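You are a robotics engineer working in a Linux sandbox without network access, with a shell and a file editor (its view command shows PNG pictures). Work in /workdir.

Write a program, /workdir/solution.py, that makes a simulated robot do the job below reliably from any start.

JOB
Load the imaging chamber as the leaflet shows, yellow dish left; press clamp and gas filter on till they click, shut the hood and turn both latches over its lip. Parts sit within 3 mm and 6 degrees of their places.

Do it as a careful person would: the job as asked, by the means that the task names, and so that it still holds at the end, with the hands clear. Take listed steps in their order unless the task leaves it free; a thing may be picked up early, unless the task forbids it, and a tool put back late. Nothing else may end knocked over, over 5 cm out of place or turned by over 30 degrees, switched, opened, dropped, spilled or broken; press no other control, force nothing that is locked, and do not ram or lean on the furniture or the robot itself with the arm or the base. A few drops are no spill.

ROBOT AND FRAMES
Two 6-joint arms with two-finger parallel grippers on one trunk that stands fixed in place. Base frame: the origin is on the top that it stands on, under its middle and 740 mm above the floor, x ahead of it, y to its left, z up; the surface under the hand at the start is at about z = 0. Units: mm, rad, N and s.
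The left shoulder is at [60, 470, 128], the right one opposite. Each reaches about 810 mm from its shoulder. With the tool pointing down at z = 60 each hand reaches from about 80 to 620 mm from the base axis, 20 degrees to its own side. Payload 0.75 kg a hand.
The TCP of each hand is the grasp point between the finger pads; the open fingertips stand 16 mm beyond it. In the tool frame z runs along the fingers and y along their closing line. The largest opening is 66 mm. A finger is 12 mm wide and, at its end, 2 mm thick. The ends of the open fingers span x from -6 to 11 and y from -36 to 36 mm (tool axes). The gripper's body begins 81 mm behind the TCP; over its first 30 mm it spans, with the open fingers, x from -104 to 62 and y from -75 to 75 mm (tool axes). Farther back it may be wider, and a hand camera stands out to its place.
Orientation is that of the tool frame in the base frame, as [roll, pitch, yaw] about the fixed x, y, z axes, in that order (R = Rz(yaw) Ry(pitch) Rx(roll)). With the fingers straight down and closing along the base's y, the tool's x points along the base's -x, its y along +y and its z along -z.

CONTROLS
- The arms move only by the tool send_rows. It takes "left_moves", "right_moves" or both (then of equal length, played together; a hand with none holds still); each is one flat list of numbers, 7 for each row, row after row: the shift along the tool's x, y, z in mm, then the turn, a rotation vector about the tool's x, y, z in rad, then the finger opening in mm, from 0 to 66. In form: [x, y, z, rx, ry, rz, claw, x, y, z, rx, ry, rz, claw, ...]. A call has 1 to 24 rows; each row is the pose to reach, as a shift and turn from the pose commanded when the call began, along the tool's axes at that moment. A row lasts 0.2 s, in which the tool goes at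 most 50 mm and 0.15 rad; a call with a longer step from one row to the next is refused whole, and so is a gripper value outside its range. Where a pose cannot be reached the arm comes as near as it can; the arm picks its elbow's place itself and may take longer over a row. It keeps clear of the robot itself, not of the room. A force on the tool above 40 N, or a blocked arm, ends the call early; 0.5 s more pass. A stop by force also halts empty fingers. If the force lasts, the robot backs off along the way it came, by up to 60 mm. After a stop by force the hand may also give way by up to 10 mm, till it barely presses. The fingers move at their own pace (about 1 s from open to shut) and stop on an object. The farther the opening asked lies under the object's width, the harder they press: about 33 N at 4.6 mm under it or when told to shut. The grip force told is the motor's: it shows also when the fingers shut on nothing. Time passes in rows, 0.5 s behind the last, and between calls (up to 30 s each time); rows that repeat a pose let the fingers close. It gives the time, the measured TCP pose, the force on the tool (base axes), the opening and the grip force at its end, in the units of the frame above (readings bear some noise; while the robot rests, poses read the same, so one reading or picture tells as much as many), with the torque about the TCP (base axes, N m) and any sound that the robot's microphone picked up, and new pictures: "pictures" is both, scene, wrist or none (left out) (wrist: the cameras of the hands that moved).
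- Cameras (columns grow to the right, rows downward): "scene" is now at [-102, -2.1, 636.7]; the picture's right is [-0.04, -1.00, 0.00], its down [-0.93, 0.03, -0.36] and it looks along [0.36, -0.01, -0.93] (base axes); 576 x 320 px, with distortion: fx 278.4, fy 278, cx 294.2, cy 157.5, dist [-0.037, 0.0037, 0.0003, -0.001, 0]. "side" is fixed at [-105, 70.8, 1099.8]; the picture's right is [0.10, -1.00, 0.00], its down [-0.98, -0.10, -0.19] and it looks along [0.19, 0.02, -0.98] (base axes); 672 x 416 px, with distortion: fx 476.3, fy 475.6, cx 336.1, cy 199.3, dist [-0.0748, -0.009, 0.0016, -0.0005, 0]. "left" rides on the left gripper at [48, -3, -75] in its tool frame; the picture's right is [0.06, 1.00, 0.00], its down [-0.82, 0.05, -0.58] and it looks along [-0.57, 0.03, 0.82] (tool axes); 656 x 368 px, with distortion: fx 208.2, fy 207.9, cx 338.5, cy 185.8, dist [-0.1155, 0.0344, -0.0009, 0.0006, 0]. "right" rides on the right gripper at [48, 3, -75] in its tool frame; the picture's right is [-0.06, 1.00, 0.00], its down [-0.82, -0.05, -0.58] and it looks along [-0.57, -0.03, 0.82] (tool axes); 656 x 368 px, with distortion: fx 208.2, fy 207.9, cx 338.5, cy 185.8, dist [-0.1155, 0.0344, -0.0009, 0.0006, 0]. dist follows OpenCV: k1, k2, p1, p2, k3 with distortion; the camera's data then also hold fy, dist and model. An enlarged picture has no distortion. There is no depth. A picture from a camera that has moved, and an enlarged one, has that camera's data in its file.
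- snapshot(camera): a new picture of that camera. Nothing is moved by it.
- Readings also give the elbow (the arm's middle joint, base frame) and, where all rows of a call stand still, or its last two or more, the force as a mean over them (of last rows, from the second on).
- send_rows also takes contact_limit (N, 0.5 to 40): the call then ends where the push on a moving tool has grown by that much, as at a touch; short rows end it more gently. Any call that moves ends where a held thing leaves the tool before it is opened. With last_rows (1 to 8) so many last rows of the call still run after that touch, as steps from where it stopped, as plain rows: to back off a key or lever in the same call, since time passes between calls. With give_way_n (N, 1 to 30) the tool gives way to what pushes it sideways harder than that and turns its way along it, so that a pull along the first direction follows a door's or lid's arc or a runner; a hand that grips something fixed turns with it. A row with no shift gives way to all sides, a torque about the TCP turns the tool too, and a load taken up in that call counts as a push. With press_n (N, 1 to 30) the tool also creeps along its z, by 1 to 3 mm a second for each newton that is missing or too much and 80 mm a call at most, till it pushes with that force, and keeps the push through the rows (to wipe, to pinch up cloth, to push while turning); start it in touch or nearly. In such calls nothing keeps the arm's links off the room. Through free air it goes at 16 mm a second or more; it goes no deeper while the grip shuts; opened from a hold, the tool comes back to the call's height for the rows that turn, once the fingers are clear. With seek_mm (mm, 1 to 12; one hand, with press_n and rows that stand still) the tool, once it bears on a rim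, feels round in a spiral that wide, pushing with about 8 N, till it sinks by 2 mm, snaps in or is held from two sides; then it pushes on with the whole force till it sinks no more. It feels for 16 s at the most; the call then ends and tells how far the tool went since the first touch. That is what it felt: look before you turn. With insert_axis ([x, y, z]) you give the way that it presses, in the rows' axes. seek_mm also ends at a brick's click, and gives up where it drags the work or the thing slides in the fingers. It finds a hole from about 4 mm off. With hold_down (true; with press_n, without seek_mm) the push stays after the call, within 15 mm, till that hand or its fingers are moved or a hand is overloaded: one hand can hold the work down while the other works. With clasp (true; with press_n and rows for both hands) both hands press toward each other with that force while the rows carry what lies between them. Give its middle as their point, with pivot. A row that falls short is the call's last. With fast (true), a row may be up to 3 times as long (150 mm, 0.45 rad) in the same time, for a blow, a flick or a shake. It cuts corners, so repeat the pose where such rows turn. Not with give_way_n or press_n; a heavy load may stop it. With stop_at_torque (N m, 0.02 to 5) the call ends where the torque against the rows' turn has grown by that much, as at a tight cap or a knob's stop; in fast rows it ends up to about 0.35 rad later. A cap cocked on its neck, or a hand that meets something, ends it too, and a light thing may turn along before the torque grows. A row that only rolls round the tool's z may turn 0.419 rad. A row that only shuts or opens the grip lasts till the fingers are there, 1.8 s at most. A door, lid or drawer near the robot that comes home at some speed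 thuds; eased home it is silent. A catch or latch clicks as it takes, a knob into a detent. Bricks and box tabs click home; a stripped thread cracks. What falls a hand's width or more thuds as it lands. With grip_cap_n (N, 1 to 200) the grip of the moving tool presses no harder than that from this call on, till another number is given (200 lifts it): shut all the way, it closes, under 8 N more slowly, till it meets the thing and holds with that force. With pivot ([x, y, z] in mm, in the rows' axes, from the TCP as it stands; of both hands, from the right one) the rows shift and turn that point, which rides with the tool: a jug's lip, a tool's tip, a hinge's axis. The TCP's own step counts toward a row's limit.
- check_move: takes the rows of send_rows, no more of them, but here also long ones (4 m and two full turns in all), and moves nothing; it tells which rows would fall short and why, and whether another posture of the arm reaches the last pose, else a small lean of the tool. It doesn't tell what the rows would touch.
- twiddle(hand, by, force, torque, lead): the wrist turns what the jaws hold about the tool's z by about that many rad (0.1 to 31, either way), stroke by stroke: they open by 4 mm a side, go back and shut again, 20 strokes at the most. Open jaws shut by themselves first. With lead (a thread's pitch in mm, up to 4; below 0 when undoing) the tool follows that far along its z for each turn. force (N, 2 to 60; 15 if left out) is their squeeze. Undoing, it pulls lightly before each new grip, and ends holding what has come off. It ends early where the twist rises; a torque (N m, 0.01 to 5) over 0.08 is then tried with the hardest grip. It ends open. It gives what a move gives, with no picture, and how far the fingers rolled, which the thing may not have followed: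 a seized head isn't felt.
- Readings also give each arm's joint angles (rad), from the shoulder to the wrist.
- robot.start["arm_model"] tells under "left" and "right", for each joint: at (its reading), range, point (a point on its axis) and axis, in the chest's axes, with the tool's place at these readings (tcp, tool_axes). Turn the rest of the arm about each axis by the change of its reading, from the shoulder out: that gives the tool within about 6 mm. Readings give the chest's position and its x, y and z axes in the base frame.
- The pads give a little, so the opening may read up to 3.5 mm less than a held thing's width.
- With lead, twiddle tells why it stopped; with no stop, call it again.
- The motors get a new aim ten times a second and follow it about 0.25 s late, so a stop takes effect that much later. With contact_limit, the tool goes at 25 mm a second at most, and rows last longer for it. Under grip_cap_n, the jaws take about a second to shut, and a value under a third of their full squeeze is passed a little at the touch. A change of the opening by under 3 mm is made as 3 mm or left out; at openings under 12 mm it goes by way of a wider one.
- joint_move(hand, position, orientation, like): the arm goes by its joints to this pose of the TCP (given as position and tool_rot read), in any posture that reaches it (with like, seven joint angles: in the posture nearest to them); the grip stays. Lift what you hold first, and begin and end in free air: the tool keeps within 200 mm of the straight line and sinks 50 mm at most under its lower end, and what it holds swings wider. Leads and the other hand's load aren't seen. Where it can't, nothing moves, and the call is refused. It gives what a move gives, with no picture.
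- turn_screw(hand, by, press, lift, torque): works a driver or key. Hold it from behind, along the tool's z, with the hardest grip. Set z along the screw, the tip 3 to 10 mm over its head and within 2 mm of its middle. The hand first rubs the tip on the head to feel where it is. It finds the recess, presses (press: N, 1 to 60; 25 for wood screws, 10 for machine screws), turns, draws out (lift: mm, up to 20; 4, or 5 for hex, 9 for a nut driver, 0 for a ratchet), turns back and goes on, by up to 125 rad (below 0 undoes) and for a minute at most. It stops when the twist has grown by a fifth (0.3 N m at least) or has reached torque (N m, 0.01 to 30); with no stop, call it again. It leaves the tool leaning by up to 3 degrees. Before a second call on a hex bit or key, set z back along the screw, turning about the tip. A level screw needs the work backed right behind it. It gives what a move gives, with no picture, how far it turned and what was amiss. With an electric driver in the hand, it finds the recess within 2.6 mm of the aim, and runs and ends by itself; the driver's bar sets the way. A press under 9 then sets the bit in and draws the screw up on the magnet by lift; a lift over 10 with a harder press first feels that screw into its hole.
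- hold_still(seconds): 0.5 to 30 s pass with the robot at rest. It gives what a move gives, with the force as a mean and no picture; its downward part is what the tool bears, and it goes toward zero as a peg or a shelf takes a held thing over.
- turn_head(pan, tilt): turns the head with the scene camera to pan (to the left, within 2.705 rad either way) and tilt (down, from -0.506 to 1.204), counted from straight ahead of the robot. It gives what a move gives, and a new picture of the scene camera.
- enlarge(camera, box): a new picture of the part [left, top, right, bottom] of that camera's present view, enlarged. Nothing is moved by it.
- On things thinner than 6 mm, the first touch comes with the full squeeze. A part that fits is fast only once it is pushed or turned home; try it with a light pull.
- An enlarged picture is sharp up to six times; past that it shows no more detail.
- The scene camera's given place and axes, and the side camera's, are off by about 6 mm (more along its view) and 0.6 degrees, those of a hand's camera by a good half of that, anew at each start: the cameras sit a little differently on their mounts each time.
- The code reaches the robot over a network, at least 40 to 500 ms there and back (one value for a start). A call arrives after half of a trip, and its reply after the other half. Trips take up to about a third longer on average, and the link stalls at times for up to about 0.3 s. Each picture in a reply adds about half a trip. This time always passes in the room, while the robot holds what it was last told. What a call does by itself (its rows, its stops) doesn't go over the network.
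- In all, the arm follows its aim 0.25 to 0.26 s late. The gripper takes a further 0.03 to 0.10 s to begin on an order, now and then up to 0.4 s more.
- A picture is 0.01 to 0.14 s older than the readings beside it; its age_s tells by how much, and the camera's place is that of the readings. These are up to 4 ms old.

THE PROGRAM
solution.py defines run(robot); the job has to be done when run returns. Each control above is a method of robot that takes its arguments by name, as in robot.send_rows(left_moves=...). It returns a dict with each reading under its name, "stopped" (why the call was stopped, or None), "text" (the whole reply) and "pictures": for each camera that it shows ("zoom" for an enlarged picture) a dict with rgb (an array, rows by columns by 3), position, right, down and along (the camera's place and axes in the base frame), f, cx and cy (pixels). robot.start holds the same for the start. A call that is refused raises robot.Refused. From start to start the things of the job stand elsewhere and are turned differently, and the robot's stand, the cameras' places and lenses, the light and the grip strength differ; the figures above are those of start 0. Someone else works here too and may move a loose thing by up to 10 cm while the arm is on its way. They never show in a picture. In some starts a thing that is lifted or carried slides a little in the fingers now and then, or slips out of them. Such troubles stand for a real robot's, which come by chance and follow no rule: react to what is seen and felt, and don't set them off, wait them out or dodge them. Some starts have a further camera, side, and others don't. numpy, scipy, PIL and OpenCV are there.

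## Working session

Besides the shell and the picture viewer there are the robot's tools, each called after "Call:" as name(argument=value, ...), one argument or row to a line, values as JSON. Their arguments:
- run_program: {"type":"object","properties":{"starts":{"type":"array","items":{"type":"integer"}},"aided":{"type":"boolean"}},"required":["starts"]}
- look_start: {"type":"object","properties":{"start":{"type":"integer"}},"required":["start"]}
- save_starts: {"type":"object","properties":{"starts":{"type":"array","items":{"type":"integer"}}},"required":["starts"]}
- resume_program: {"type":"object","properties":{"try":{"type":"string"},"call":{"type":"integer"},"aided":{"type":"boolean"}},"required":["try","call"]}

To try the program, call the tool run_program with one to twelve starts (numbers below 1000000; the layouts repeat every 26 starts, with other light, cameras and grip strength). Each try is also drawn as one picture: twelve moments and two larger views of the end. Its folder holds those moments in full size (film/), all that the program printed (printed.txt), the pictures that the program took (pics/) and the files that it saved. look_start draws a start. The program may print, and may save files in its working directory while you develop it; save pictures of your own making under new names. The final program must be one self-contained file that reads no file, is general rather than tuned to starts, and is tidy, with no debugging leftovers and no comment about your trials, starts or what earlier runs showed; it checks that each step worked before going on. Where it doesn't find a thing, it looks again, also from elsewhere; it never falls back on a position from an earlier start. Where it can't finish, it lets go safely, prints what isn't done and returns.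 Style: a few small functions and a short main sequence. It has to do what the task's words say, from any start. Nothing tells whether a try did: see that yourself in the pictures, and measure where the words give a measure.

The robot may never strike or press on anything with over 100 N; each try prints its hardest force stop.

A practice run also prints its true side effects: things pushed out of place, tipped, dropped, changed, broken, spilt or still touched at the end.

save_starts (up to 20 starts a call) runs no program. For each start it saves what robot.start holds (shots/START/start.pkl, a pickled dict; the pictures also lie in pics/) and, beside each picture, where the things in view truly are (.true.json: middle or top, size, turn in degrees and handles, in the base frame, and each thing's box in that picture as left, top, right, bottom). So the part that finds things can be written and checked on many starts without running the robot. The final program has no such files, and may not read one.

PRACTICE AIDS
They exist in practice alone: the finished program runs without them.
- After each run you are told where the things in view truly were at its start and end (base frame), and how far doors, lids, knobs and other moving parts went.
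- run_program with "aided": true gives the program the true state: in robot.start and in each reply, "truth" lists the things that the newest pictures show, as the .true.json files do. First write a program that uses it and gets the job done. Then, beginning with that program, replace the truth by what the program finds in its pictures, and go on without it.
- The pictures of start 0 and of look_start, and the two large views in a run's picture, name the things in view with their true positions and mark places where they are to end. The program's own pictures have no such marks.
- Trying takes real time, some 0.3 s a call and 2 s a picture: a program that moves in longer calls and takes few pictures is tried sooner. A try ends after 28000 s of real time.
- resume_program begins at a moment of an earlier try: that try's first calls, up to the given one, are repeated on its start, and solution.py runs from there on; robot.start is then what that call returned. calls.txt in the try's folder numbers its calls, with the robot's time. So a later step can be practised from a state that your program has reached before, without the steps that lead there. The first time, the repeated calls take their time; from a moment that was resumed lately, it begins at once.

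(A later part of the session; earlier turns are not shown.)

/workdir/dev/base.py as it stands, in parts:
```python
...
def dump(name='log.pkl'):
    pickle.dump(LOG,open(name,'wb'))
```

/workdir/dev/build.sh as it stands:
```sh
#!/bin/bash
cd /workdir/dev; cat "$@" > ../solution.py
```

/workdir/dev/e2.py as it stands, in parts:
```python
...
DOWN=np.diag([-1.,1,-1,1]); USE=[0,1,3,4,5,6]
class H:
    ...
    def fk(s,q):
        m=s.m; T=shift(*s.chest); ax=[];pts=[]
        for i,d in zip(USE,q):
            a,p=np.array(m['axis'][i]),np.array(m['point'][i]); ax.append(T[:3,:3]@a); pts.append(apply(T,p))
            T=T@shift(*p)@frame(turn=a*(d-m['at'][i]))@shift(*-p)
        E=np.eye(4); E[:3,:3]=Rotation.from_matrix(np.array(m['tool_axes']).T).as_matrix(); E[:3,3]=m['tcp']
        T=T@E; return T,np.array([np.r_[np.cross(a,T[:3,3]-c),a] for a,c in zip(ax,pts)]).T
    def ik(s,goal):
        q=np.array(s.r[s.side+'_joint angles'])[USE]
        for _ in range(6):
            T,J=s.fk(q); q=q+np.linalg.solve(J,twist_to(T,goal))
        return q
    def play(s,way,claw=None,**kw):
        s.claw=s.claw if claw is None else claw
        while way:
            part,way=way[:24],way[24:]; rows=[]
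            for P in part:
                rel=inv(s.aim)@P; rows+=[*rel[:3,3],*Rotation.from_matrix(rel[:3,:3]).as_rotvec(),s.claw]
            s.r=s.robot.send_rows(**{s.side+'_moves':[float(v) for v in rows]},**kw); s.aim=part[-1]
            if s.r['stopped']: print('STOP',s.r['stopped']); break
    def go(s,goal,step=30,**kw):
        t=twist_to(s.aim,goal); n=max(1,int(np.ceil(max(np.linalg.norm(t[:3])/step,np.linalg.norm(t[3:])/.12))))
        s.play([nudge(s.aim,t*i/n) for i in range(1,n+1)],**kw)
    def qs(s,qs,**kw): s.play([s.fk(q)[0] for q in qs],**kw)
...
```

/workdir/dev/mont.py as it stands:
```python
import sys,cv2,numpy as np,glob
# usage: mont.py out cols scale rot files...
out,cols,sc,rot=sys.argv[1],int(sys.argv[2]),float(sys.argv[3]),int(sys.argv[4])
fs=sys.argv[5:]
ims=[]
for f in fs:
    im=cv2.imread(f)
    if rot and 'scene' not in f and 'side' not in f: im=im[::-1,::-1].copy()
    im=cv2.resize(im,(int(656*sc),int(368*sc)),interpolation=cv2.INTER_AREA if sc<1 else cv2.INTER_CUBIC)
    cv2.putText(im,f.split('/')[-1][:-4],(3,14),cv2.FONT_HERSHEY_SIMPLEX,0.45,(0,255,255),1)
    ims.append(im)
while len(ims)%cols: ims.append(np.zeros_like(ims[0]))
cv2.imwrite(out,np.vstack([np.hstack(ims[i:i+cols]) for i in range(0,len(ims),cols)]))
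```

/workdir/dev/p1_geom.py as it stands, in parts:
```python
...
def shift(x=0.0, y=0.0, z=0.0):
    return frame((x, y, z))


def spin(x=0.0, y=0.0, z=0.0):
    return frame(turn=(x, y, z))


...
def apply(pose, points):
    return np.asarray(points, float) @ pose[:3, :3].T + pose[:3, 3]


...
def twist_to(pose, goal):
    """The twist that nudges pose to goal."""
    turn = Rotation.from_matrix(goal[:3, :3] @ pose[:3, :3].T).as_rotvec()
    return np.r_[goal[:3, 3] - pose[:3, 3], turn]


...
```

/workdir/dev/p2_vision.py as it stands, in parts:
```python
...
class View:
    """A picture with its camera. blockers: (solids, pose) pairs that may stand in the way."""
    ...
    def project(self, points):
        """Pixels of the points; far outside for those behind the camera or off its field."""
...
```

```bash
cd /workdir; grep -v "^left_\|^right_\|^chest\|^head" runs/011_start0/printed.txt | cut -c1-200
```

```text
up [-0.  -0.9 -1.9 -0.   2.8  0.1]
fast [-2.4 -1.3 -3.9] [-0.57, -0.37, 0.16] q [ 7.5  3.5  6.7 -9.5 -1.6  7.1] F [0.7 2.5 4.6] 9.0
fast [-2.1 -0.8 -2.7] [-0.51, -0.37, 0.22] q [ 7.   3.6  2.4 -9.1  1.6  5.5] F [0.5 1.3 5.5] 10.5
fast [ 0.5 -0.7 -0.3] [0.29, 0.09, -0.17] q [-2.1 -5.   9.9  2.6 -9.6 -0. ] F [1.  1.5 5.5] 12.1
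fast [-0.5 -0.7 -0.1] [0.0, 0.09, -0.11] q [ 0.2 -2.5  4.5  1.3 -1.8  1.8] F [0.3 2.2 4.8] 13.6
fast [ 1.3  0.  -0.1] [0.11, 0.09, -0.11] q [-3.3 -0.3  1.   2.3 -2.4 -2. ] F [1.  2.3 5. ] 15.2
fast [ 1.2 -0.9 -1.1] [0.11, -0.03, 0.1] q [-2.8 -2.7  8.5  0.6 -7.8 -4.9] F [1.  2.4 4.8] 16.7
mid [-0.7 -2.6 -5. ] [-0.51, -0.26, 0.29] q [ 2.6  0.7 15.3 -6.1 -7.8 -1.1] F [-0.2  1.4  4.3] 18.9
mid [-0.2 -1.2 -3.1] [-0.52, -0.2, 0.19] q [ 1.8  4.1  2.9 -5.3  1.2 -0.1] F [0.2 0.5 4.2] 21.0
mid [-2.7 -0.4 -0.4] [0.11, 0.2, 0.13] q [ 3.6 -3.5  7.5  4.  -5.3  0.1] F [-0.2  0.4  4.1] 23.1
mid [-1.1  0.3 -0.8] [0.11, -0.09, -0.03] q [ 2.8 -0.4  3.7 -1.8 -5.6  3.6] F [0.8 2.2 4.5] 25.2
mid [ 0.6 -0.9  0. ] [-0.06, 0.26, 0.03] q [-3.3 -1.5  2.4  5.2  1.  -5.1] F [1.6 0.  5. ] 27.4
mid [-0.2 -0.4  0. ] [0.11, -0.09, 0.09] q [ 0.6 -3.   5.2 -1.1 -4.5 -0.8] F [1.1 2.4 5.3] 29.5
slow [-0.7 -2.3 -4.4] [-0.52, -0.09, 0.2] q [ 1.7  1.5 11.8 -3.  -4.7 -1.3] F [0.8 3.1 3.5] 32.2
slow [-1.3 -1.1 -3.3] [-0.29, -0.2, 0.24] q [ 3.8  1.3  8.6 -4.6 -5.7  0.5] F [0.  2.4 5.5] 34.9
slow [ 0.4 -0.2 -0.1] [-0.17, -0.09, -0.03] q [-0.   1.4 -2.3 -2.3  3.6  1.1] F [0.2 1.2 4.7] 37.7
slow [ 0.2 -0.9 -0.9] [-0.29, -0.09, -0.2] q [ 0.5  0.9  1.2 -3.2  2.5  4.8] F [0.2 0.7 3.7] 40.5
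slow [-0.6  0.2  1.1] [0.57, -0.09, 0.15] q [  1.   -7.4   9.6   0.6 -12.3  -2. ] F [0.9 3.  4.6] 43.2
slow [0.4 0.5 1.4] [0.23, 0.03, -0.06] q [-1.1 -1.8 -1.3  1.4 -0.7 -0.3] F [-0.4  1.9  5.5] 46.1
jump [-0.4 -0.6 -2.9] [-0.52, -0.32, 0.17] q [ 3.3  5.6 -0.3 -7.6  2.6  2.3] F [0.6 1.2 4. ] 47.6
jump [-0.8 -1.1 -3.2] [-0.4, -0.38, 0.33] q [ 4.   2.5  6.1 -7.9 -2.9  0.1] F [0.4 1.1 3.9] 49.2
jump [ 0.2  0.3 -0.8] [0.29, 0.09, -0.11] q [-1.2 -1.2  5.3  2.6 -8.8 -0.1] F [0.7 2.7 5.2] 50.7
jump [-0.7 -0.3 -0.5] [-0.11, 0.09, 0.0] q [0.8 0.5 0.7 1.2 1.  0.5] F [1.3 0.4 4.1] 52.2
jump [-0.2 -0.5  1. ] [0.0, 0.09, -0.11] q [-0.3 -2.6  0.9  1.4  1.9  1.4] F [0.9 2.5 4. ] 53.8
jump [-0.5 -0.1  1. ] [0.23, 0.03, -0.12] q [ 0.6 -4.1  3.9  1.  -3.7  2.4] F [0.4 1.2 5.1] 55.3
dith1 [-0.4 -0.8  0.1] [-0.17, -0.32, 0.06] q [ 2.9 -1.8  2.4 -6.7  1.3  3.7] F [-1.2 -1.  -0.7] 58.6
dith1 [ 0.5 -0.6  0.1] [-0.11, -0.37, 0.05] q [ 1.5 -1.3  1.7 -7.4  0.4  2.5] F [-1.2 -2.6 -0.3] 62.0
dith1 [ 0.1 -0.1  0.4] [0.11, 0.09, -0.11] q [-0.9 -1.8  1.9  1.9 -1.8  0.6] F [-0.2 -3.1 -1.7] 65.3
dith1 [ 0.1 -1.3 -0.7] [-0.17, 0.09, -0.11] q [-1.  -1.7  4.9  0.9 -0.   0.8] F [ 0.3 -5.  -1.6] 68.6
dith1 [-0.4  0.6  0.3] [0.23, -0.09, 0.09] q [ 1.3 -1.2  1.4 -0.8 -4.4 -0.2] F [-0.9 -4.5 -2.3] 72.0
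dith1 [-0.9 -0.3  0.3] [0.0, -0.09, 0.09] q [ 2.2 -2.   2.4 -1.8 -0.6  1.1] F [-2.7 -7.9 -2.2] 75.3
dith2 [-0.3 -1.7 -1.2] [-0.63, -0.32, 0.11] q [ 2.9  1.6  0.3 -8.1  7.8  3.1] F [ -2.3 -10.8  -3. ] 79.5
dith2 [ 0.1 -1.4 -2.8] [-0.29, -0.37, 0.05] q [ 2.2  0.3  8.7 -8.  -5.3  3.3] F [-1.4 -5.2 -1.5] 83.7
dith2 [-0.4 -1.  -0.4] [-0.4, 0.09, 0.0] q [ 0.3  1.4 -1.8  0.2  7.5  0.4] F [-2.6 -7.6 -3.3] 87.8
dith2 [2.1 0.  1.3] [-0.0, -0.09, -0.08] q [-3.5 -0.1 -4.4 -1.4  4.2 -1.6] F [1.4 6.7 1.7] 92.0
dith2 [-1.3  1.4 -1.2] [-0.17, -0.03, -0.07] q [ 3.6  7.  -8.  -2.   3.7  5.6] F [ 2.3 10.5  0.3] 96.1
dith2 [-2.  -0.3 -3. ] [-0.11, 0.2, 0.13] q [ 2.5  2.3  6.3  3.4 -6.  -0.9] F [ 0.1  1.5 -1.3] 100.3
down 0 [1.  2.7 5.1] [0.69, -0.38, 0.22] q [ 1.2 -9.7 -6.4  5.6  3.2 -5.7] F [1.4 2.2 4.6] 107.6
down 4 [0.7 2.4 1.8] [0.8, -0.38, 0.21] q [ 0.3 -5.4  0.7  7.5 -9.5 -7.8] F [1.8 1.6 4.9] 108.6
down 8 [ 1.   2.8 -2.3] [0.8, -0.38, 0.21] q [  0.6   3.9   3.8   7.6 -21.9  -7.6] F [ 1.9 -0.1  4.6] 109.5
down 12 [ 1.   3.  -6.3] [0.8, -0.38, 0.21] q [  1.   12.1   8.1   7.6 -34.3  -7.3] F [1.4 1.3 5.2] 110.4
down 16 [  1.2   2.9 -10.5] [0.8, -0.38, 0.21] q [  0.4  20.7  12.6   7.7 -47.4  -8. ] F [0.7 0.4 5.1] 111.4
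down 20 [  0.7   2.5 -15. ] [0.8, -0.38, 0.21] q [  0.5  28.1  20.2   7.8 -62.5  -8. ] F [1.5 1.6 5.3] 112.3
down 24 [  1.1   2.8 -18.5] [0.8, -0.38, 0.21] q [  0.4  36.7  21.9   7.9 -72.8  -8.2] F [1.5 1.3 5. ] 113.2
down 28 [  1.5   3.3 -23. ] [0.8, -0.49, 0.21] q [  1.4  47.1  25.1   6.2 -87.9  -6.2] F [2.7 2.1 3.9] 114.1
down 32 [  1.5   3.3 -23.5] [0.92, -0.49, 0.21] q [  0.6  47.4  26.7   8.2 -91.2  -8.3] F [ 0.   0.4 16.5] 115.0
down 36 [  1.4   3.3 -23.5] [0.97, -0.61, 0.16] q [  1.1  46.1  28.8   7.4 -94.1  -6.3] F [-2.1 -3.  24.5] 116.0
down 40 [  1.3   3.1 -23.7] [0.98, -0.72, 0.15] q [  1.6  45.2  31.    5.7 -97.   -4.7] F [-4.1 -4.2 32.4] 116.9
STOP stopped in row 1 (right hand): the force on the tool passed its limit at 50 N (the readings are from after the stop); the commanded pose is now the measured one
down 44 [  2.3   2.4 -23.4] [0.97, -0.78, 0.1] q [ -1.3  44.9  30.2   4.9 -96.6  -6.1] F [-3.4 -4.3 -0.2] 118.0
back [-1.8 -1.1 13.6] [0.4, -0.09, 0.1] q [ -1.3 -34.4  -5.    5.   33.5  -5.8] F [ 0.   0.1 -7.7] 119.1
STOP stopped in row 12 (right hand): the force on the tool changed by as much as was asked; the commanded pose now lies on the row's line, as far along as the tool got
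contact [  4.    4.2 -23.5] [1.49, -1.29, 0.09] q [  -1.1   45.1   30.6    5.9 -109.9   -6.4] F [0.3 2.  0.4] 122.2
t: 122.2
right joints allow a turn about the tool's z of: [3.84, -2.094]
stops so far: 1, the hardest at 50 N
stopped in row 12 (right hand): the force on the tool changed by as much as was asked; the commanded pose now lies on the row's line, as far along as the tool got
still [  2.3   4.  -23.2] [1.43, -0.89, 0.09] q [  -0.6   43.8   31.2   11.  -103.3   -9.2] F [-0.9 -0.9 -0.5] 123.1
+20 [-1.1  1.1 -9.8] [0.63, 0.09, 0.1] q [ -0.8  15.7  17.   11.6 -38.8  -9.6] F [-0.5  0.  -7.8] 124.1
press [  4.3   5.2 -23.4] [1.89, -1.52, 0.08] q [  -1.1   43.4   33.2    9.4 -118.3   -8.5] F [-4.7 -4.8 26.9] 127.4
t: 127.4
right joints allow a turn about the tool's z of: [3.84, -2.094]
stops so far: 1, the hardest at 50 N
still [  4.3   5.2 -23.4] [1.89, -1.52, 0.08] q [  -1.1   43.4   33.2    9.4 -118.3   -8.5] F [-5.1 -5.2 27.2] 128.3
+20 [ -0.8   1.2 -22. ] [0.69, 0.03, 0.1] q [ -1.2  41.   30.1  12.1 -78.6 -10.6] F [ 2.   1.9 -6.8] 129.3
```

```bash
cd /workdir/dev; python3 - <<'E'
s=open('e2.py').read().split('def run(robot):')[0]
open('h0.py','w').write(s)
open('e3.py','w').write('''
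def run(robot):
    R=H(robot,'right'); L=H(robot,'left'); h=np.pi/2; rng=np.random.default_rng(1)
    R.go(shift(230,-200,250)@DOWN); R.go(shift(150,-200,150)@spin(z=h)@DOWN)
    L.go(shift(200,300,300)@DOWN); L.go(shift(150,220,150)@spin(z=-h)@DOWN)
    f=np.array([4,13,9,6,5,4.5])/1000
    for A,G0,away in ((R,shift(146,30,110)@spin(z=h)@spin(y=-.15)@DOWN,shift(150,-200,150)@spin(z=h)@DOWN),(L,shift(146,70,110)@spin(z=-h)@DOWN,None)):
        A.go(G0); J=A.fk(A.q)[1]; up=np.linalg.solve(J,[0,0,1,0,0,0]); sg=np.where(up>0,1,-1); print('up',up*1000)
        alt=np.array([1,1,-1,1,1,1])
        for name,amps,pat in (('geo12',1.8*.85**np.arange(12),sg),('lin16',np.linspace(2.,.6,16),sg),('lin23',np.linspace(2.2,.5,23),sg),('lin16alt',np.linspace(2.,.6,16),alt)):
            E=[];D=[];bias=np.zeros(6)
            for k in range(7):
                G=shift(*rng.uniform(-3,3,3))@G0; q=A.ik(G)
                A.qs([q+bias+pat*f*a*(-1)**i for i,a in enumerate(amps)]+[q+bias]); e=twist_to(G,A.pose); E.append(e[:3]); eq=np.linalg.solve(J,e)
                if k==0: print('first',e[:3],eq*1000)
                p0=A.pose
                lead=-f*np.tanh(up/.0005)*(1 if k%2 else .7)
                A.qs([q+bias+lead-up*z for z in (1,3,5,7,9)]); D.append(twist_to(shift(z=-9)@p0,A.pose)[:3])
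            E,D=np.array(E),np.array(D)
            print(A.side,name,'settle mean',E.mean(0),'sd',E.std(0).round(2).tolist(),'| descent .7f',D[::2].mean(0),'1f',D[1::2].mean(0),'sd',np.vstack([D[::2]-D[::2].mean(0),D[1::2]-D[1::2].mean(0)]).std(0).round(2).tolist())
        if away is not None: A.go(away)
''')
E
./build.sh p1_geom.py h0.py e3.py
```

```text
(no output)
```

Call:
run_program(
  starts=[0,3,7],
  aided=true,
)

```text
start 0: the program ran to its end; ended at 356 s after 119 calls; force stops 0; side effects: none; picture: runs/012_start0/film.png
truly, at the start (base frame, mm): wick trough middle [270.0, 264.0, 10.0], turned -84.0 degrees; dish carrier middle [160.0, 316.0, 17.0], turned -97.0 degrees; imaging dish middle [65.0, -191.0, 7.0], turned -87.0 degrees; dish cover middle [148.0, -149.0, 5.0], turned -57.0 degrees; imaging dish middle [51.0, -98.0, 7.0], turned -87.0 degrees; dish cover middle [208.0, -230.0, 5.0], turned -61.0 degrees; dish clamp middle [10.0, 288.0, 8.0], turned -57.0 degrees; gas filter middle [260.0, -126.0, 24.0], turned -76.0 degrees; chamber hood middle [266.0, 70.0, 85.0], turned to 105.0 degrees (shut 0.0, open 105.0); leaflet middle [423.0, 340.0, 133.0], turned -88.0 degrees; filter peg middle [260.0, -126.0, 7.0], turned -76.0 degrees; right hood latch middle [87.0, 14.0, 38.0], turned to 0.0 degrees (shut 90.0, open 0.0); left hood latch middle [87.0, 126.0, 38.0], turned to 0.0 degrees (shut 90.0, open 0.0)
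truly, at the end (base frame, mm): wick trough middle [270.0, 264.0, 10.0], turned -84.0 degrees; dish carrier middle [160.0, 316.0, 17.0], turned -97.0 degrees; imaging dish middle [65.0, -191.0, 7.0], turned -87.0 degrees; dish cover middle [148.0, -149.0, 5.0], turned -57.0 degrees; imaging dish middle [51.0, -98.0, 7.0], turned -87.0 degrees; dish cover middle [208.0, -230.0, 5.0], turned -61.0 degrees; dish clamp middle [10.0, 288.0, 8.0], turned -57.0 degrees; gas filter middle [260.0, -126.0, 24.0], turned -76.0 degrees; right hood latch middle [87.0, 14.0, 38.0], turned to 0.0 degrees (shut 90.0, open 0.0); left hood latch middle [87.0, 126.0, 38.0], turned to 0.0 degrees (shut 90.0, open 0.0); chamber hood middle [266.0, 70.0, 85.0], turned to 105.0 degrees (shut 0.0, open 105.0); filter peg middle [260.0, -126.0, 7.0], turned -76.0 degrees; leaflet middle [423.0, 340.0, 133.0], turned -88.0 degrees
truly, parts that move: chamber hood turns from 0 (shut) to 105 (open) degrees: 105 at the start, 105 to 105 on the way, 105 at the end; right hood latch turns from 90 (shut) to 0 (open) degrees: 0 at the start, 0 to 0 on the way, 0 at the end; left hood latch turns from 90 (shut) to 0 (open) degrees: 0 at the start, 0 to 0 on the way, 0 at the end
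up [-0.  -0.8 -2.2 -0.   2.9  0.1]
first [ 1.2 -2.7  0.5] [ 0.3 -8.8 12.2 -9.9 -3.2  0. ]
right geo12 settle mean [ 0.4 -2.1 -3.9] sd [0.52, 0.71, 1.92] | descent .7f [0.1 0.8 2.9] 1f [0.  1.  2.5] sd [0.11, 0.6, 1.57]
first [-0.4 -2.4 -2.3] [ 2.9 -2.9 11.9 -8.1 -3.3  1.8]
right lin16 settle mean [ 0.  -1.6 -2.9] sd [0.43, 0.48, 0.58] | descent .7f [0.2 0.8 3.3] 1f [ 0.3 -0.3  0. ] sd [0.28, 0.54, 0.51]
first [-0.4 -1.5 -3.3] [ 3.   1.9  7.5 -7.6 -2.7  3.7]
right lin23 settle mean [ 0.5 -1.5 -3. ] sd [0.85, 0.49, 1.17] | descent .7f [-0.1  0.4  3.3] 1f [-0.1  0.   1. ] sd [0.12, 0.47, 1.11]
first [ 0.5 -2.2 -3.8] [  2.6   2.4   7.8 -11.8  -0.1   6.7]
right lin16alt settle mean [ 0.8 -1.4 -4.4] sd [0.55, 0.55, 0.52] | descent .7f [-0.2  0.5  4.4] 1f [-0.3 -0.1  1.7] sd [0.24, 0.4, 0.86]
up [-0.  -1.1 -1.9  0.   3.1 -0. ]
first [ 1.5  1.1 -3.1] [  1.1   7.2   0.6 -11.5   2.2   8.2]
left geo12 settle mean [ 1.8  1.7 -6.6] sd [0.4, 0.59, 1.5] | descent .7f [-0.  -0.9  1.8] 1f [-0.   0.4  0.6] sd [0.3, 0.78, 1.39]
first [ 1.1  2.7 -5.8] [  3.3  11.4   4.2 -16.1   4.7  10.7]
left lin16 settle mean [ 1.9  2.  -6.1] sd [0.53, 0.72, 0.43] | descent .7f [ 0.3 -1.1  1.1] 1f [ 0.2 -0.2 -0.5] sd [0.3, 0.6, 0.59]
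first [ 1.9  2.4 -6.6] [  1.6  14.    3.5 -16.1   2.9  10. ]
left lin23 settle mean [ 1.5  1.8 -6.1] sd [0.51, 0.46, 0.53] | descent .7f [ 0.5 -0.5  1.4] 1f [ 0.4 -0.2 -0.2] sd [0.28, 0.5, 0.86]
first [ 1.8  1.5 -6.6] [  0.2  15.7   1.  -11.5   2.5   6.2]
left lin16alt settle mean [ 1.7  1.8 -7.3] sd [0.41, 0.24, 0.86] | descent .7f [ 0.4 -0.7  3.1] 1f [0.4 0.  0.6] sd [0.32, 0.27, 1.05]

start 3: the program ran to its end; ended at 362 s after 119 calls; force stops 0; side effects: none; picture: runs/012_start3/film.png
truly, at the start (base frame, mm): wick trough middle [265.0, 300.0, 10.0], turned -97.0 degrees; dish carrier middle [182.0, 221.0, 17.0], turned -89.0 degrees; imaging dish middle [36.0, -205.0, 7.0], turned -103.0 degrees; dish cover middle [188.0, -158.0, 5.0], turned -61.0 degrees; imaging dish middle [144.0, -238.0, 7.0], turned -88.0 degrees; dish cover middle [241.0, -289.0, 5.0], turned -81.0 degrees; dish clamp middle [15.0, 191.0, 8.0], turned -75.0 degrees; gas filter middle [341.0, -243.0, 24.0], turned -113.0 degrees; chamber hood middle [316.0, 20.0, 85.0], turned to 105.0 degrees (shut 0.0, open 105.0); right hood latch middle [137.0, -36.0, 38.0], turned to 0.0 degrees (shut 90.0, open 0.0); leaflet middle [455.0, 329.0, 133.0], turned -98.0 degrees; left hood latch middle [137.0, 76.0, 38.0], turned to 0.0 degrees (shut 90.0, open 0.0); filter peg middle [341.0, -243.0, 7.0], turned -113.0 degrees
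truly, at the end (base frame, mm): wick trough middle [265.0, 300.0, 10.0], turned -97.0 degrees; dish carrier middle [182.0, 221.0, 17.0], turned -89.0 degrees; imaging dish middle [36.0, -205.0, 7.0], turned -103.0 degrees; dish cover middle [188.0, -158.0, 5.0], turned -61.0 degrees; imaging dish middle [144.0, -238.0, 7.0], turned -88.0 degrees; dish cover middle [241.0, -289.0, 5.0], turned -81.0 degrees; dish clamp middle [15.0, 191.0, 8.0], turned -75.0 degrees; gas filter middle [341.0, -243.0, 24.0], turned -113.0 degrees; left hood latch middle [137.0, 76.0, 38.0], turned to 0.0 degrees (shut 90.0, open 0.0); right hood latch middle [137.0, -36.0, 38.0], turned to 0.0 degrees (shut 90.0, open 0.0); chamber hood middle [316.0, 20.0, 85.0], turned to 105.0 degrees (shut 0.0, open 105.0); filter peg middle [341.0, -243.0, 7.0], turned -113.0 degrees; leaflet middle [455.0, 329.0, 133.0], turned -98.0 degrees
truly, parts that move: chamber hood turns from 0 (shut) to 105 (open) degrees: 105 at the start, 105 to 105 on the way, 105 at the end; right hood latch turns from 90 (shut) to 0 (open) degrees: 0 at the start, 0 to 0 on the way, 0 at the end; left hood latch turns from 90 (shut) to 0 (open) degrees: 0 at the start, 0 to 0 on the way, 0 at the end
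up [-0.  -0.8 -2.2 -0.   2.9  0.1]
first [-0.2 -2.  -1.4] [ 2.6 -0.7  4.9 -8.1  3.5  5.5]
right geo12 settle mean [ 0.5 -0.8 -3.8] sd [0.59, 0.77, 2.11] | descent .7f [ 0.2 -0.1  2. ] 1f [-0.1 -0.6  1.6] sd [0.4, 1.04, 1.62]
first [-0.1 -2.  -2.4] [ 3.   3.3  1.4 -9.6  7.8  2.4]
right lin16 settle mean [-0.3 -1.5 -4. ] sd [0.6, 0.73, 1.38] | descent .7f [0.7 1.9 2.8] 1f [0.5 0.3 1.7] sd [0.36, 0.68, 0.62]
first [-0.5 -0.9 -2. ] [  4.9   3.2   1.  -11.6   3.    9. ]
right lin23 settle mean [ 0.2 -0.6 -3.2] sd [0.66, 0.46, 1.19] | descent .7f [-0.   0.   2.4] 1f [-0.  -1.1 -0.2] sd [0.45, 0.32, 0.97]
first [-0.3 -0.6 -2.5] [ 3.7  4.7 -0.  -9.   2.9  5. ]
right lin16alt settle mean [ 0.1 -1.2 -5.3] sd [0.71, 0.44, 1.48] | descent .7f [0.6 0.4 3.8] 1f [-0.4 -0.2  2.2] sd [0.28, 0.57, 1.01]
up [-0.  -1.1 -2.   0.   3.1 -0. ]
first [ 1.6  0.6 -0.9] [  0.4   2.    0.2 -10.    0.9   1.9]
left geo12 settle mean [ 1.5  0.5 -3. ] sd [0.51, 0.82, 1.33] | descent .7f [-0.2  0.5  1.7] 1f [-0.3  0.4 -0.6] sd [0.21, 0.7, 1.67]
first [ 1.3  0.7 -0.8] [ 0.3  2.9 -1.3 -8.4  3.9  0.2]
left lin16 settle mean [ 1.   0.3 -2.9] sd [0.5, 0.62, 1.09] | descent .7f [ 0.2 -0.1  0.5] 1f [0.2 0.4 0.3] sd [0.24, 0.59, 0.47]
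first [ 1.4  0.4 -4.2] [ 0.6 10.1  0.3 -9.3 -1.   1.9]
left lin23 settle mean [ 1.6  0.2 -2.3] sd [0.51, 0.21, 1.17] | descent .7f [ 0.1 -0.   1.2] 1f [-0.2  0.6 -1. ] sd [0.1, 0.51, 1.31]
first [ 1.2  1.4 -3. ] [ 0.7  5.4  2.8 -9.3  1.1 -0.1]
left lin16alt settle mean [ 1.7  0.5 -3.1] sd [0.48, 0.76, 1.04] | descent .7f [0.1 0.1 2.4] 1f [ 0.  -0.4 -0.8] sd [0.24, 0.98, 1.0]

start 7: the program ran to its end; ended at 371 s after 119 calls; force stops 1, the hardest at 40 N; side effects: none; picture: runs/012_start7/film.png
truly, at the start (base frame, mm): wick trough middle [313.0, 283.0, 10.0], turned -87.0 degrees; dish carrier middle [202.0, 242.0, 17.0], turned -71.0 degrees; imaging dish middle [98.0, -301.0, 7.0], turned -85.0 degrees; dish cover middle [279.0, -223.0, 5.0], turned -99.0 degrees; imaging dish middle [68.0, -100.0, 7.0], turned -91.0 degrees; dish cover middle [234.0, -299.0, 5.0], turned -92.0 degrees; dish clamp middle [43.0, 227.0, 8.0], turned -83.0 degrees; gas filter middle [369.0, -166.0, 24.0], turned -96.0 degrees; chamber hood middle [316.0, 20.0, 85.0], turned to 105.0 degrees (shut 0.0, open 105.0); leaflet middle [453.0, 349.0, 133.0], turned -93.0 degrees; filter peg middle [369.0, -166.0, 7.0], turned -96.0 degrees; right hood latch middle [137.0, -36.0, 38.0], turned to 0.0 degrees (shut 90.0, open 0.0); left hood latch middle [137.0, 76.0, 38.0], turned to 0.0 degrees (shut 90.0, open 0.0)
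truly, at the end (base frame, mm): wick trough middle [313.0, 283.0, 10.0], turned -87.0 degrees; dish carrier middle [202.0, 242.0, 17.0], turned -71.0 degrees; imaging dish middle [98.0, -301.0, 7.0], turned -85.0 degrees; dish cover middle [279.0, -223.0, 5.0], turned -99.0 degrees; imaging dish middle [68.0, -100.0, 7.0], turned -91.0 degrees; dish cover middle [234.0, -299.0, 5.0], turned -92.0 degrees; dish clamp middle [43.0, 227.0, 8.0], turned -83.0 degrees; gas filter middle [369.0, -166.0, 24.0], turned -96.0 degrees; left hood latch middle [137.0, 76.0, 38.0], turned to 0.0 degrees (shut 90.0, open 0.0); right hood latch middle [137.0, -36.0, 38.0], turned to 0.0 degrees (shut 90.0, open 0.0); chamber hood middle [316.0, 20.0, 85.0], turned to 105.0 degrees (shut 0.0, open 105.0); filter peg middle [369.0, -166.0, 7.0], turned -96.0 degrees; leaflet middle [453.0, 349.0, 133.0], turned -93.0 degrees
truly, parts that move: chamber hood turns from 0 (shut) to 105 (open) degrees: 105 at the start, 105 to 105 on the way, 105 at the end; right hood latch turns from 90 (shut) to 0 (open) degrees: 0 at the start, 0 to 0 on the way, 0 at the end; left hood latch turns from 90 (shut) to 0 (open) degrees: 0 at the start, 0 to 0 on the way, 0 at the end
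STOP stopped in row 8 (right hand): the force on the tool passed its limit at 40 N (the readings are from after the stop) (hand on the other arm); the commanded pose is now the measured one
up [-0.  -0.8 -2.1 -0.   2.9  0.1]
first [  2.7 -13.    2.2] [ -4.2 -37.2  51.2 -16.2  -3.7   8.6]
right geo12 settle mean [  2.  -12.4   0.4] sd [0.69, 0.64, 1.26] | descent .7f [0.2 0.3 1.9] 1f [-0.3  0.3  0.7] sd [0.24, 0.38, 0.69]
first [  2.4 -13.1   1.2] [ -2.2 -30.7  43.3 -20.1   7.2   7.9]
right lin16 settle mean [  2.6 -12.7   0.9] sd [0.37, 0.54, 1.21] | descent .7f [0.3 0.5 2.2] 1f [-0.2 -0.1 -1. ] sd [0.31, 0.63, 0.89]
first [  3.8 -11.7   3. ] [ -5.1 -36.9  48.8 -18.4  -8.1   3.7]
right lin23 settle mean [  2.8 -12.4   1.1] sd [0.68, 0.53, 1.46] | descent .7f [-0.   0.2  1.8] 1f [ 0.3  0.5 -0.4] sd [0.38, 0.57, 1.72]
first [  3.1 -12.2   1.5] [ -4.8 -31.7  44.6 -15.8   0.5   0.9]
right lin16alt settle mean [  3.4 -12.5  -1.2] sd [0.46, 0.57, 1.29] | descent .7f [-0.2  0.8  4. ] 1f [-0.2  0.   1. ] sd [0.34, 0.85, 1.28]
up [ 0.  -1.  -2.   0.   3.1 -0. ]
first [3.9 1.  1.5] [ -4.8  -3.4  -0.5 -10.9   1.6   3.8]
left geo12 settle mean [ 4.1  0.8 -1.1] sd [0.54, 0.23, 1.2] | descent .7f [-0.  -0.2  2.5] 1f [-0.1  1.1  0.4] sd [0.11, 0.24, 1.16]
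first [ 4.3  2.  -1.5] [ -5.7   1.2   3.5 -12.5  -0.1   7.4]
left lin16 settle mean [ 4.6  1.1 -0.1] sd [0.37, 0.47, 0.76] | descent .7f [-0.  0.  2.] 1f [-0.3  0.5 -1.2] sd [0.12, 0.54, 0.55]
first [ 3.3  1.4 -0.2] [-4.1  2.8 -3.3 -9.9  7.7  8.1]
left lin23 settle mean [ 4.2  1.4 -0.2] sd [0.5, 0.39, 0.72] | descent .7f [ 0.1 -0.2  1.1] 1f [-0.1  0.8 -0.9] sd [0.1, 0.48, 0.72]
first [ 4.   1.6 -2. ] [ -5.3   4.7   0.2 -11.1   3.    7.4]
left lin16alt settle mean [ 3.8  1.  -1.1] sd [0.15, 0.41, 0.73] | descent .7f [ 0.  -0.1  2.6] 1f [-0.3  0.6 -0.5] sd [0.12, 0.47, 0.67]
```

```bash
cd /workdir/dev; cat > e4.py <<'E'

LOG=[]
def zoom(robot,name,c,P,times):
    u,v=View(c).project(P)[0]; h,w=c['rgb'].shape[:2]
    a,b=w/times/2,h/times/2
    u=np.clip(u,a,w-a); v=np.clip(v,b,h-b)
    return robot.enlarge(camera=name,box=[float(u-a),float(v-b),float(u+a),float(v+b)])['pictures']['zoom']
def run(robot):
    import pickle
    R=H(robot,'right'); L=H(robot,'left'); h=np.pi/2
    T=robot.start['truth']; LOG.append(dict(robot.start))
    def view(A,p,yaw,tilt,targets=(),claw=66,z=None):
        G=shift(*p)@spin(z=yaw)@spin(y=-tilt)@DOWN
        top=max(130,p[2],A.aim[2,3])
        if np.linalg.norm(A.aim[:2,3]-p[:2])>60:
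            A.go(shift(z=top-A.aim[2,3])@A.aim); A.go(shift(z=top-p[2])@G)
        A.go(G,claw=claw); A.play([G],pictures='wrist')
        d=dict(A.r); d['side']=A.side; d['zooms']=[(n,zoom(robot,A.side,d['pictures'][A.side],P,t)) for n,P,t in targets]; LOG.append(d)
    R.go(shift(230,-250,250)@DOWN); R.go(shift(150,-250,150)@spin(z=h)@DOWN)
    L.go(shift(200,300,300)@DOWN); L.go(shift(150,260,180)@spin(z=-h)@DOWN)
    view(R,[30,-200,130],h,.9); view(R,[160,-170,150],h+.6,.9,claw=66); view(R,[200,-150,150],h-.3,.9)
    for i,name in((2,'dish'),(3,'cover'),(7,'filt')):
        c=np.array(T[i]['centre'])
        for yaw,tilt,hh in((h,0,45),(h-.7,.35,40),(h+.5,.7,30)):
            if name=='filt': yaw-=.6
            view(R,c+[0,0,hh]+apply(spin(z=yaw),[-25*tilt,0,0]),yaw,tilt,[(name,c,4)])
    view(R,[150,-250,150],h,0)
    for i,name,t in((0,'trough',1.7),(1,'carrier',1.8),(6,'clamp',2.2)):
        c=np.array(T[i]['centre'])
        for yaw,tilt,hh in((-h,0,70),(-h-.9,0.,60),(-h-1.4,0.1,50)):
            if name=='trough': yaw=-h+(yaw+h)*.5; hh+=30
            if name=='clamp': yaw-=.3
            view(L,c+[0,0,hh]+apply(spin(z=yaw),[-15,0,0]),yaw,tilt,[(name,c,t),(name,c,4)])
    O=np.array([165,70,0.])
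    view(L,O+[20,170,190],-h,.6,[('hood',O+[110,0,130],2.5)])
    view(L,O+[0,30,200],-.5,.3,[('hood',O+[110,0,130],2.5)])
    view(L,O+[100,20,215],-.2,.1,[('hood',O+[110,0,130],2.5)])
    view(L,O+[20,170,190],-h,.6)
    pickle.dump(LOG,open('log.pkl','wb'))
E
./build.sh p1_geom.py p2_vision.py h0.py e4.py
```

```text
(no output)
```

Call:
run_program(
  starts=[0],
  aided=true,
)

```text
start 0: the program ran to its end; ended at 136 s after 112 calls; force stops 2, the hardest at 51 N; side effects: none; picture: runs/013_start0/film.png
truly, at the start (base frame, mm): wick trough middle [270.0, 264.0, 10.0], turned -84.0 degrees; dish carrier middle [160.0, 316.0, 17.0], turned -97.0 degrees; imaging dish middle [65.0, -191.0, 7.0], turned -87.0 degrees; dish cover middle [148.0, -149.0, 5.0], turned -57.0 degrees; imaging dish middle [51.0, -98.0, 7.0], turned -87.0 degrees; dish cover middle [208.0, -230.0, 5.0], turned -61.0 degrees; dish clamp middle [10.0, 288.0, 8.0], turned -57.0 degrees; gas filter middle [260.0, -126.0, 24.0], turned -76.0 degrees; chamber hood middle [266.0, 70.0, 85.0], turned to 105.0 degrees (shut 0.0, open 105.0); leaflet middle [423.0, 340.0, 133.0], turned -88.0 degrees; filter peg middle [260.0, -126.0, 7.0], turned -76.0 degrees; right hood latch middle [87.0, 14.0, 38.0], turned to 0.0 degrees (shut 90.0, open 0.0); left hood latch middle [87.0, 126.0, 38.0], turned to 0.0 degrees (shut 90.0, open 0.0)
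truly, at the end (base frame, mm): wick trough middle [270.0, 264.0, 10.0], turned -84.0 degrees; dish carrier middle [160.0, 316.0, 17.0], turned -97.0 degrees; imaging dish middle [65.0, -191.0, 7.0], turned -87.0 degrees; dish cover middle [149.0, -145.0, 5.0], turned -56.0 degrees; imaging dish middle [51.0, -98.0, 7.0], turned -87.0 degrees; dish cover middle [208.0, -230.0, 5.0], turned -61.0 degrees; dish clamp middle [10.0, 288.0, 8.0], turned -57.0 degrees; gas filter middle [260.0, -126.0, 24.0], turned -76.0 degrees; right hood latch middle [87.0, 14.0, 38.0], turned to 0.0 degrees (shut 90.0, open 0.0); left hood latch middle [87.0, 126.0, 38.0], turned to 0.0 degrees (shut 90.0, open 0.0); chamber hood middle [266.0, 70.0, 85.0], turned to 105.0 degrees (shut 0.0, open 105.0); filter peg middle [260.0, -126.0, 7.0], turned -76.0 degrees; leaflet middle [423.0, 340.0, 133.0], turned -88.0 degrees
truly, parts that move: chamber hood turns from 0 (shut) to 105 (open) degrees: 105 at the start, 105 to 105 on the way, 105 at the end; right hood latch turns from 90 (shut) to 0 (open) degrees: 0 at the start, 0 to 0 on the way, 0 at the end; left hood latch turns from 90 (shut) to 0 (open) degrees: 0 at the start, 0 to 0 on the way, 0 at the end
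STOP stopped in row 3 (right hand): the force on the tool passed its limit at 45 N (the readings are from after the stop); the commanded pose is now the measured one
STOP stopped in row 3 (right hand): the force on the tool passed its limit at 51 N (the readings are from after the stop); the commanded pose is now the measured one
```

```bash
cd /workdir; ls runs/013_start0/pics/*png | wc -l; python3 dev/mont.py pics/m.png 3 0.95 1 $(ls runs/013_start0/pics/0*_right.png | sed -n 2,4p) $(ls runs/013_start0/pics/*_left.png | tail -4)  $(ls runs/013_start0/pics/*_zoom.png | tail -3); python3 dev/mont.py pics/m2.png 4 0.7 1 $(ls runs/013_start0/pics/*_zoom.png | head -27); grep -n "stop" runs/013_start0/calls.txt
```

```text
60
```

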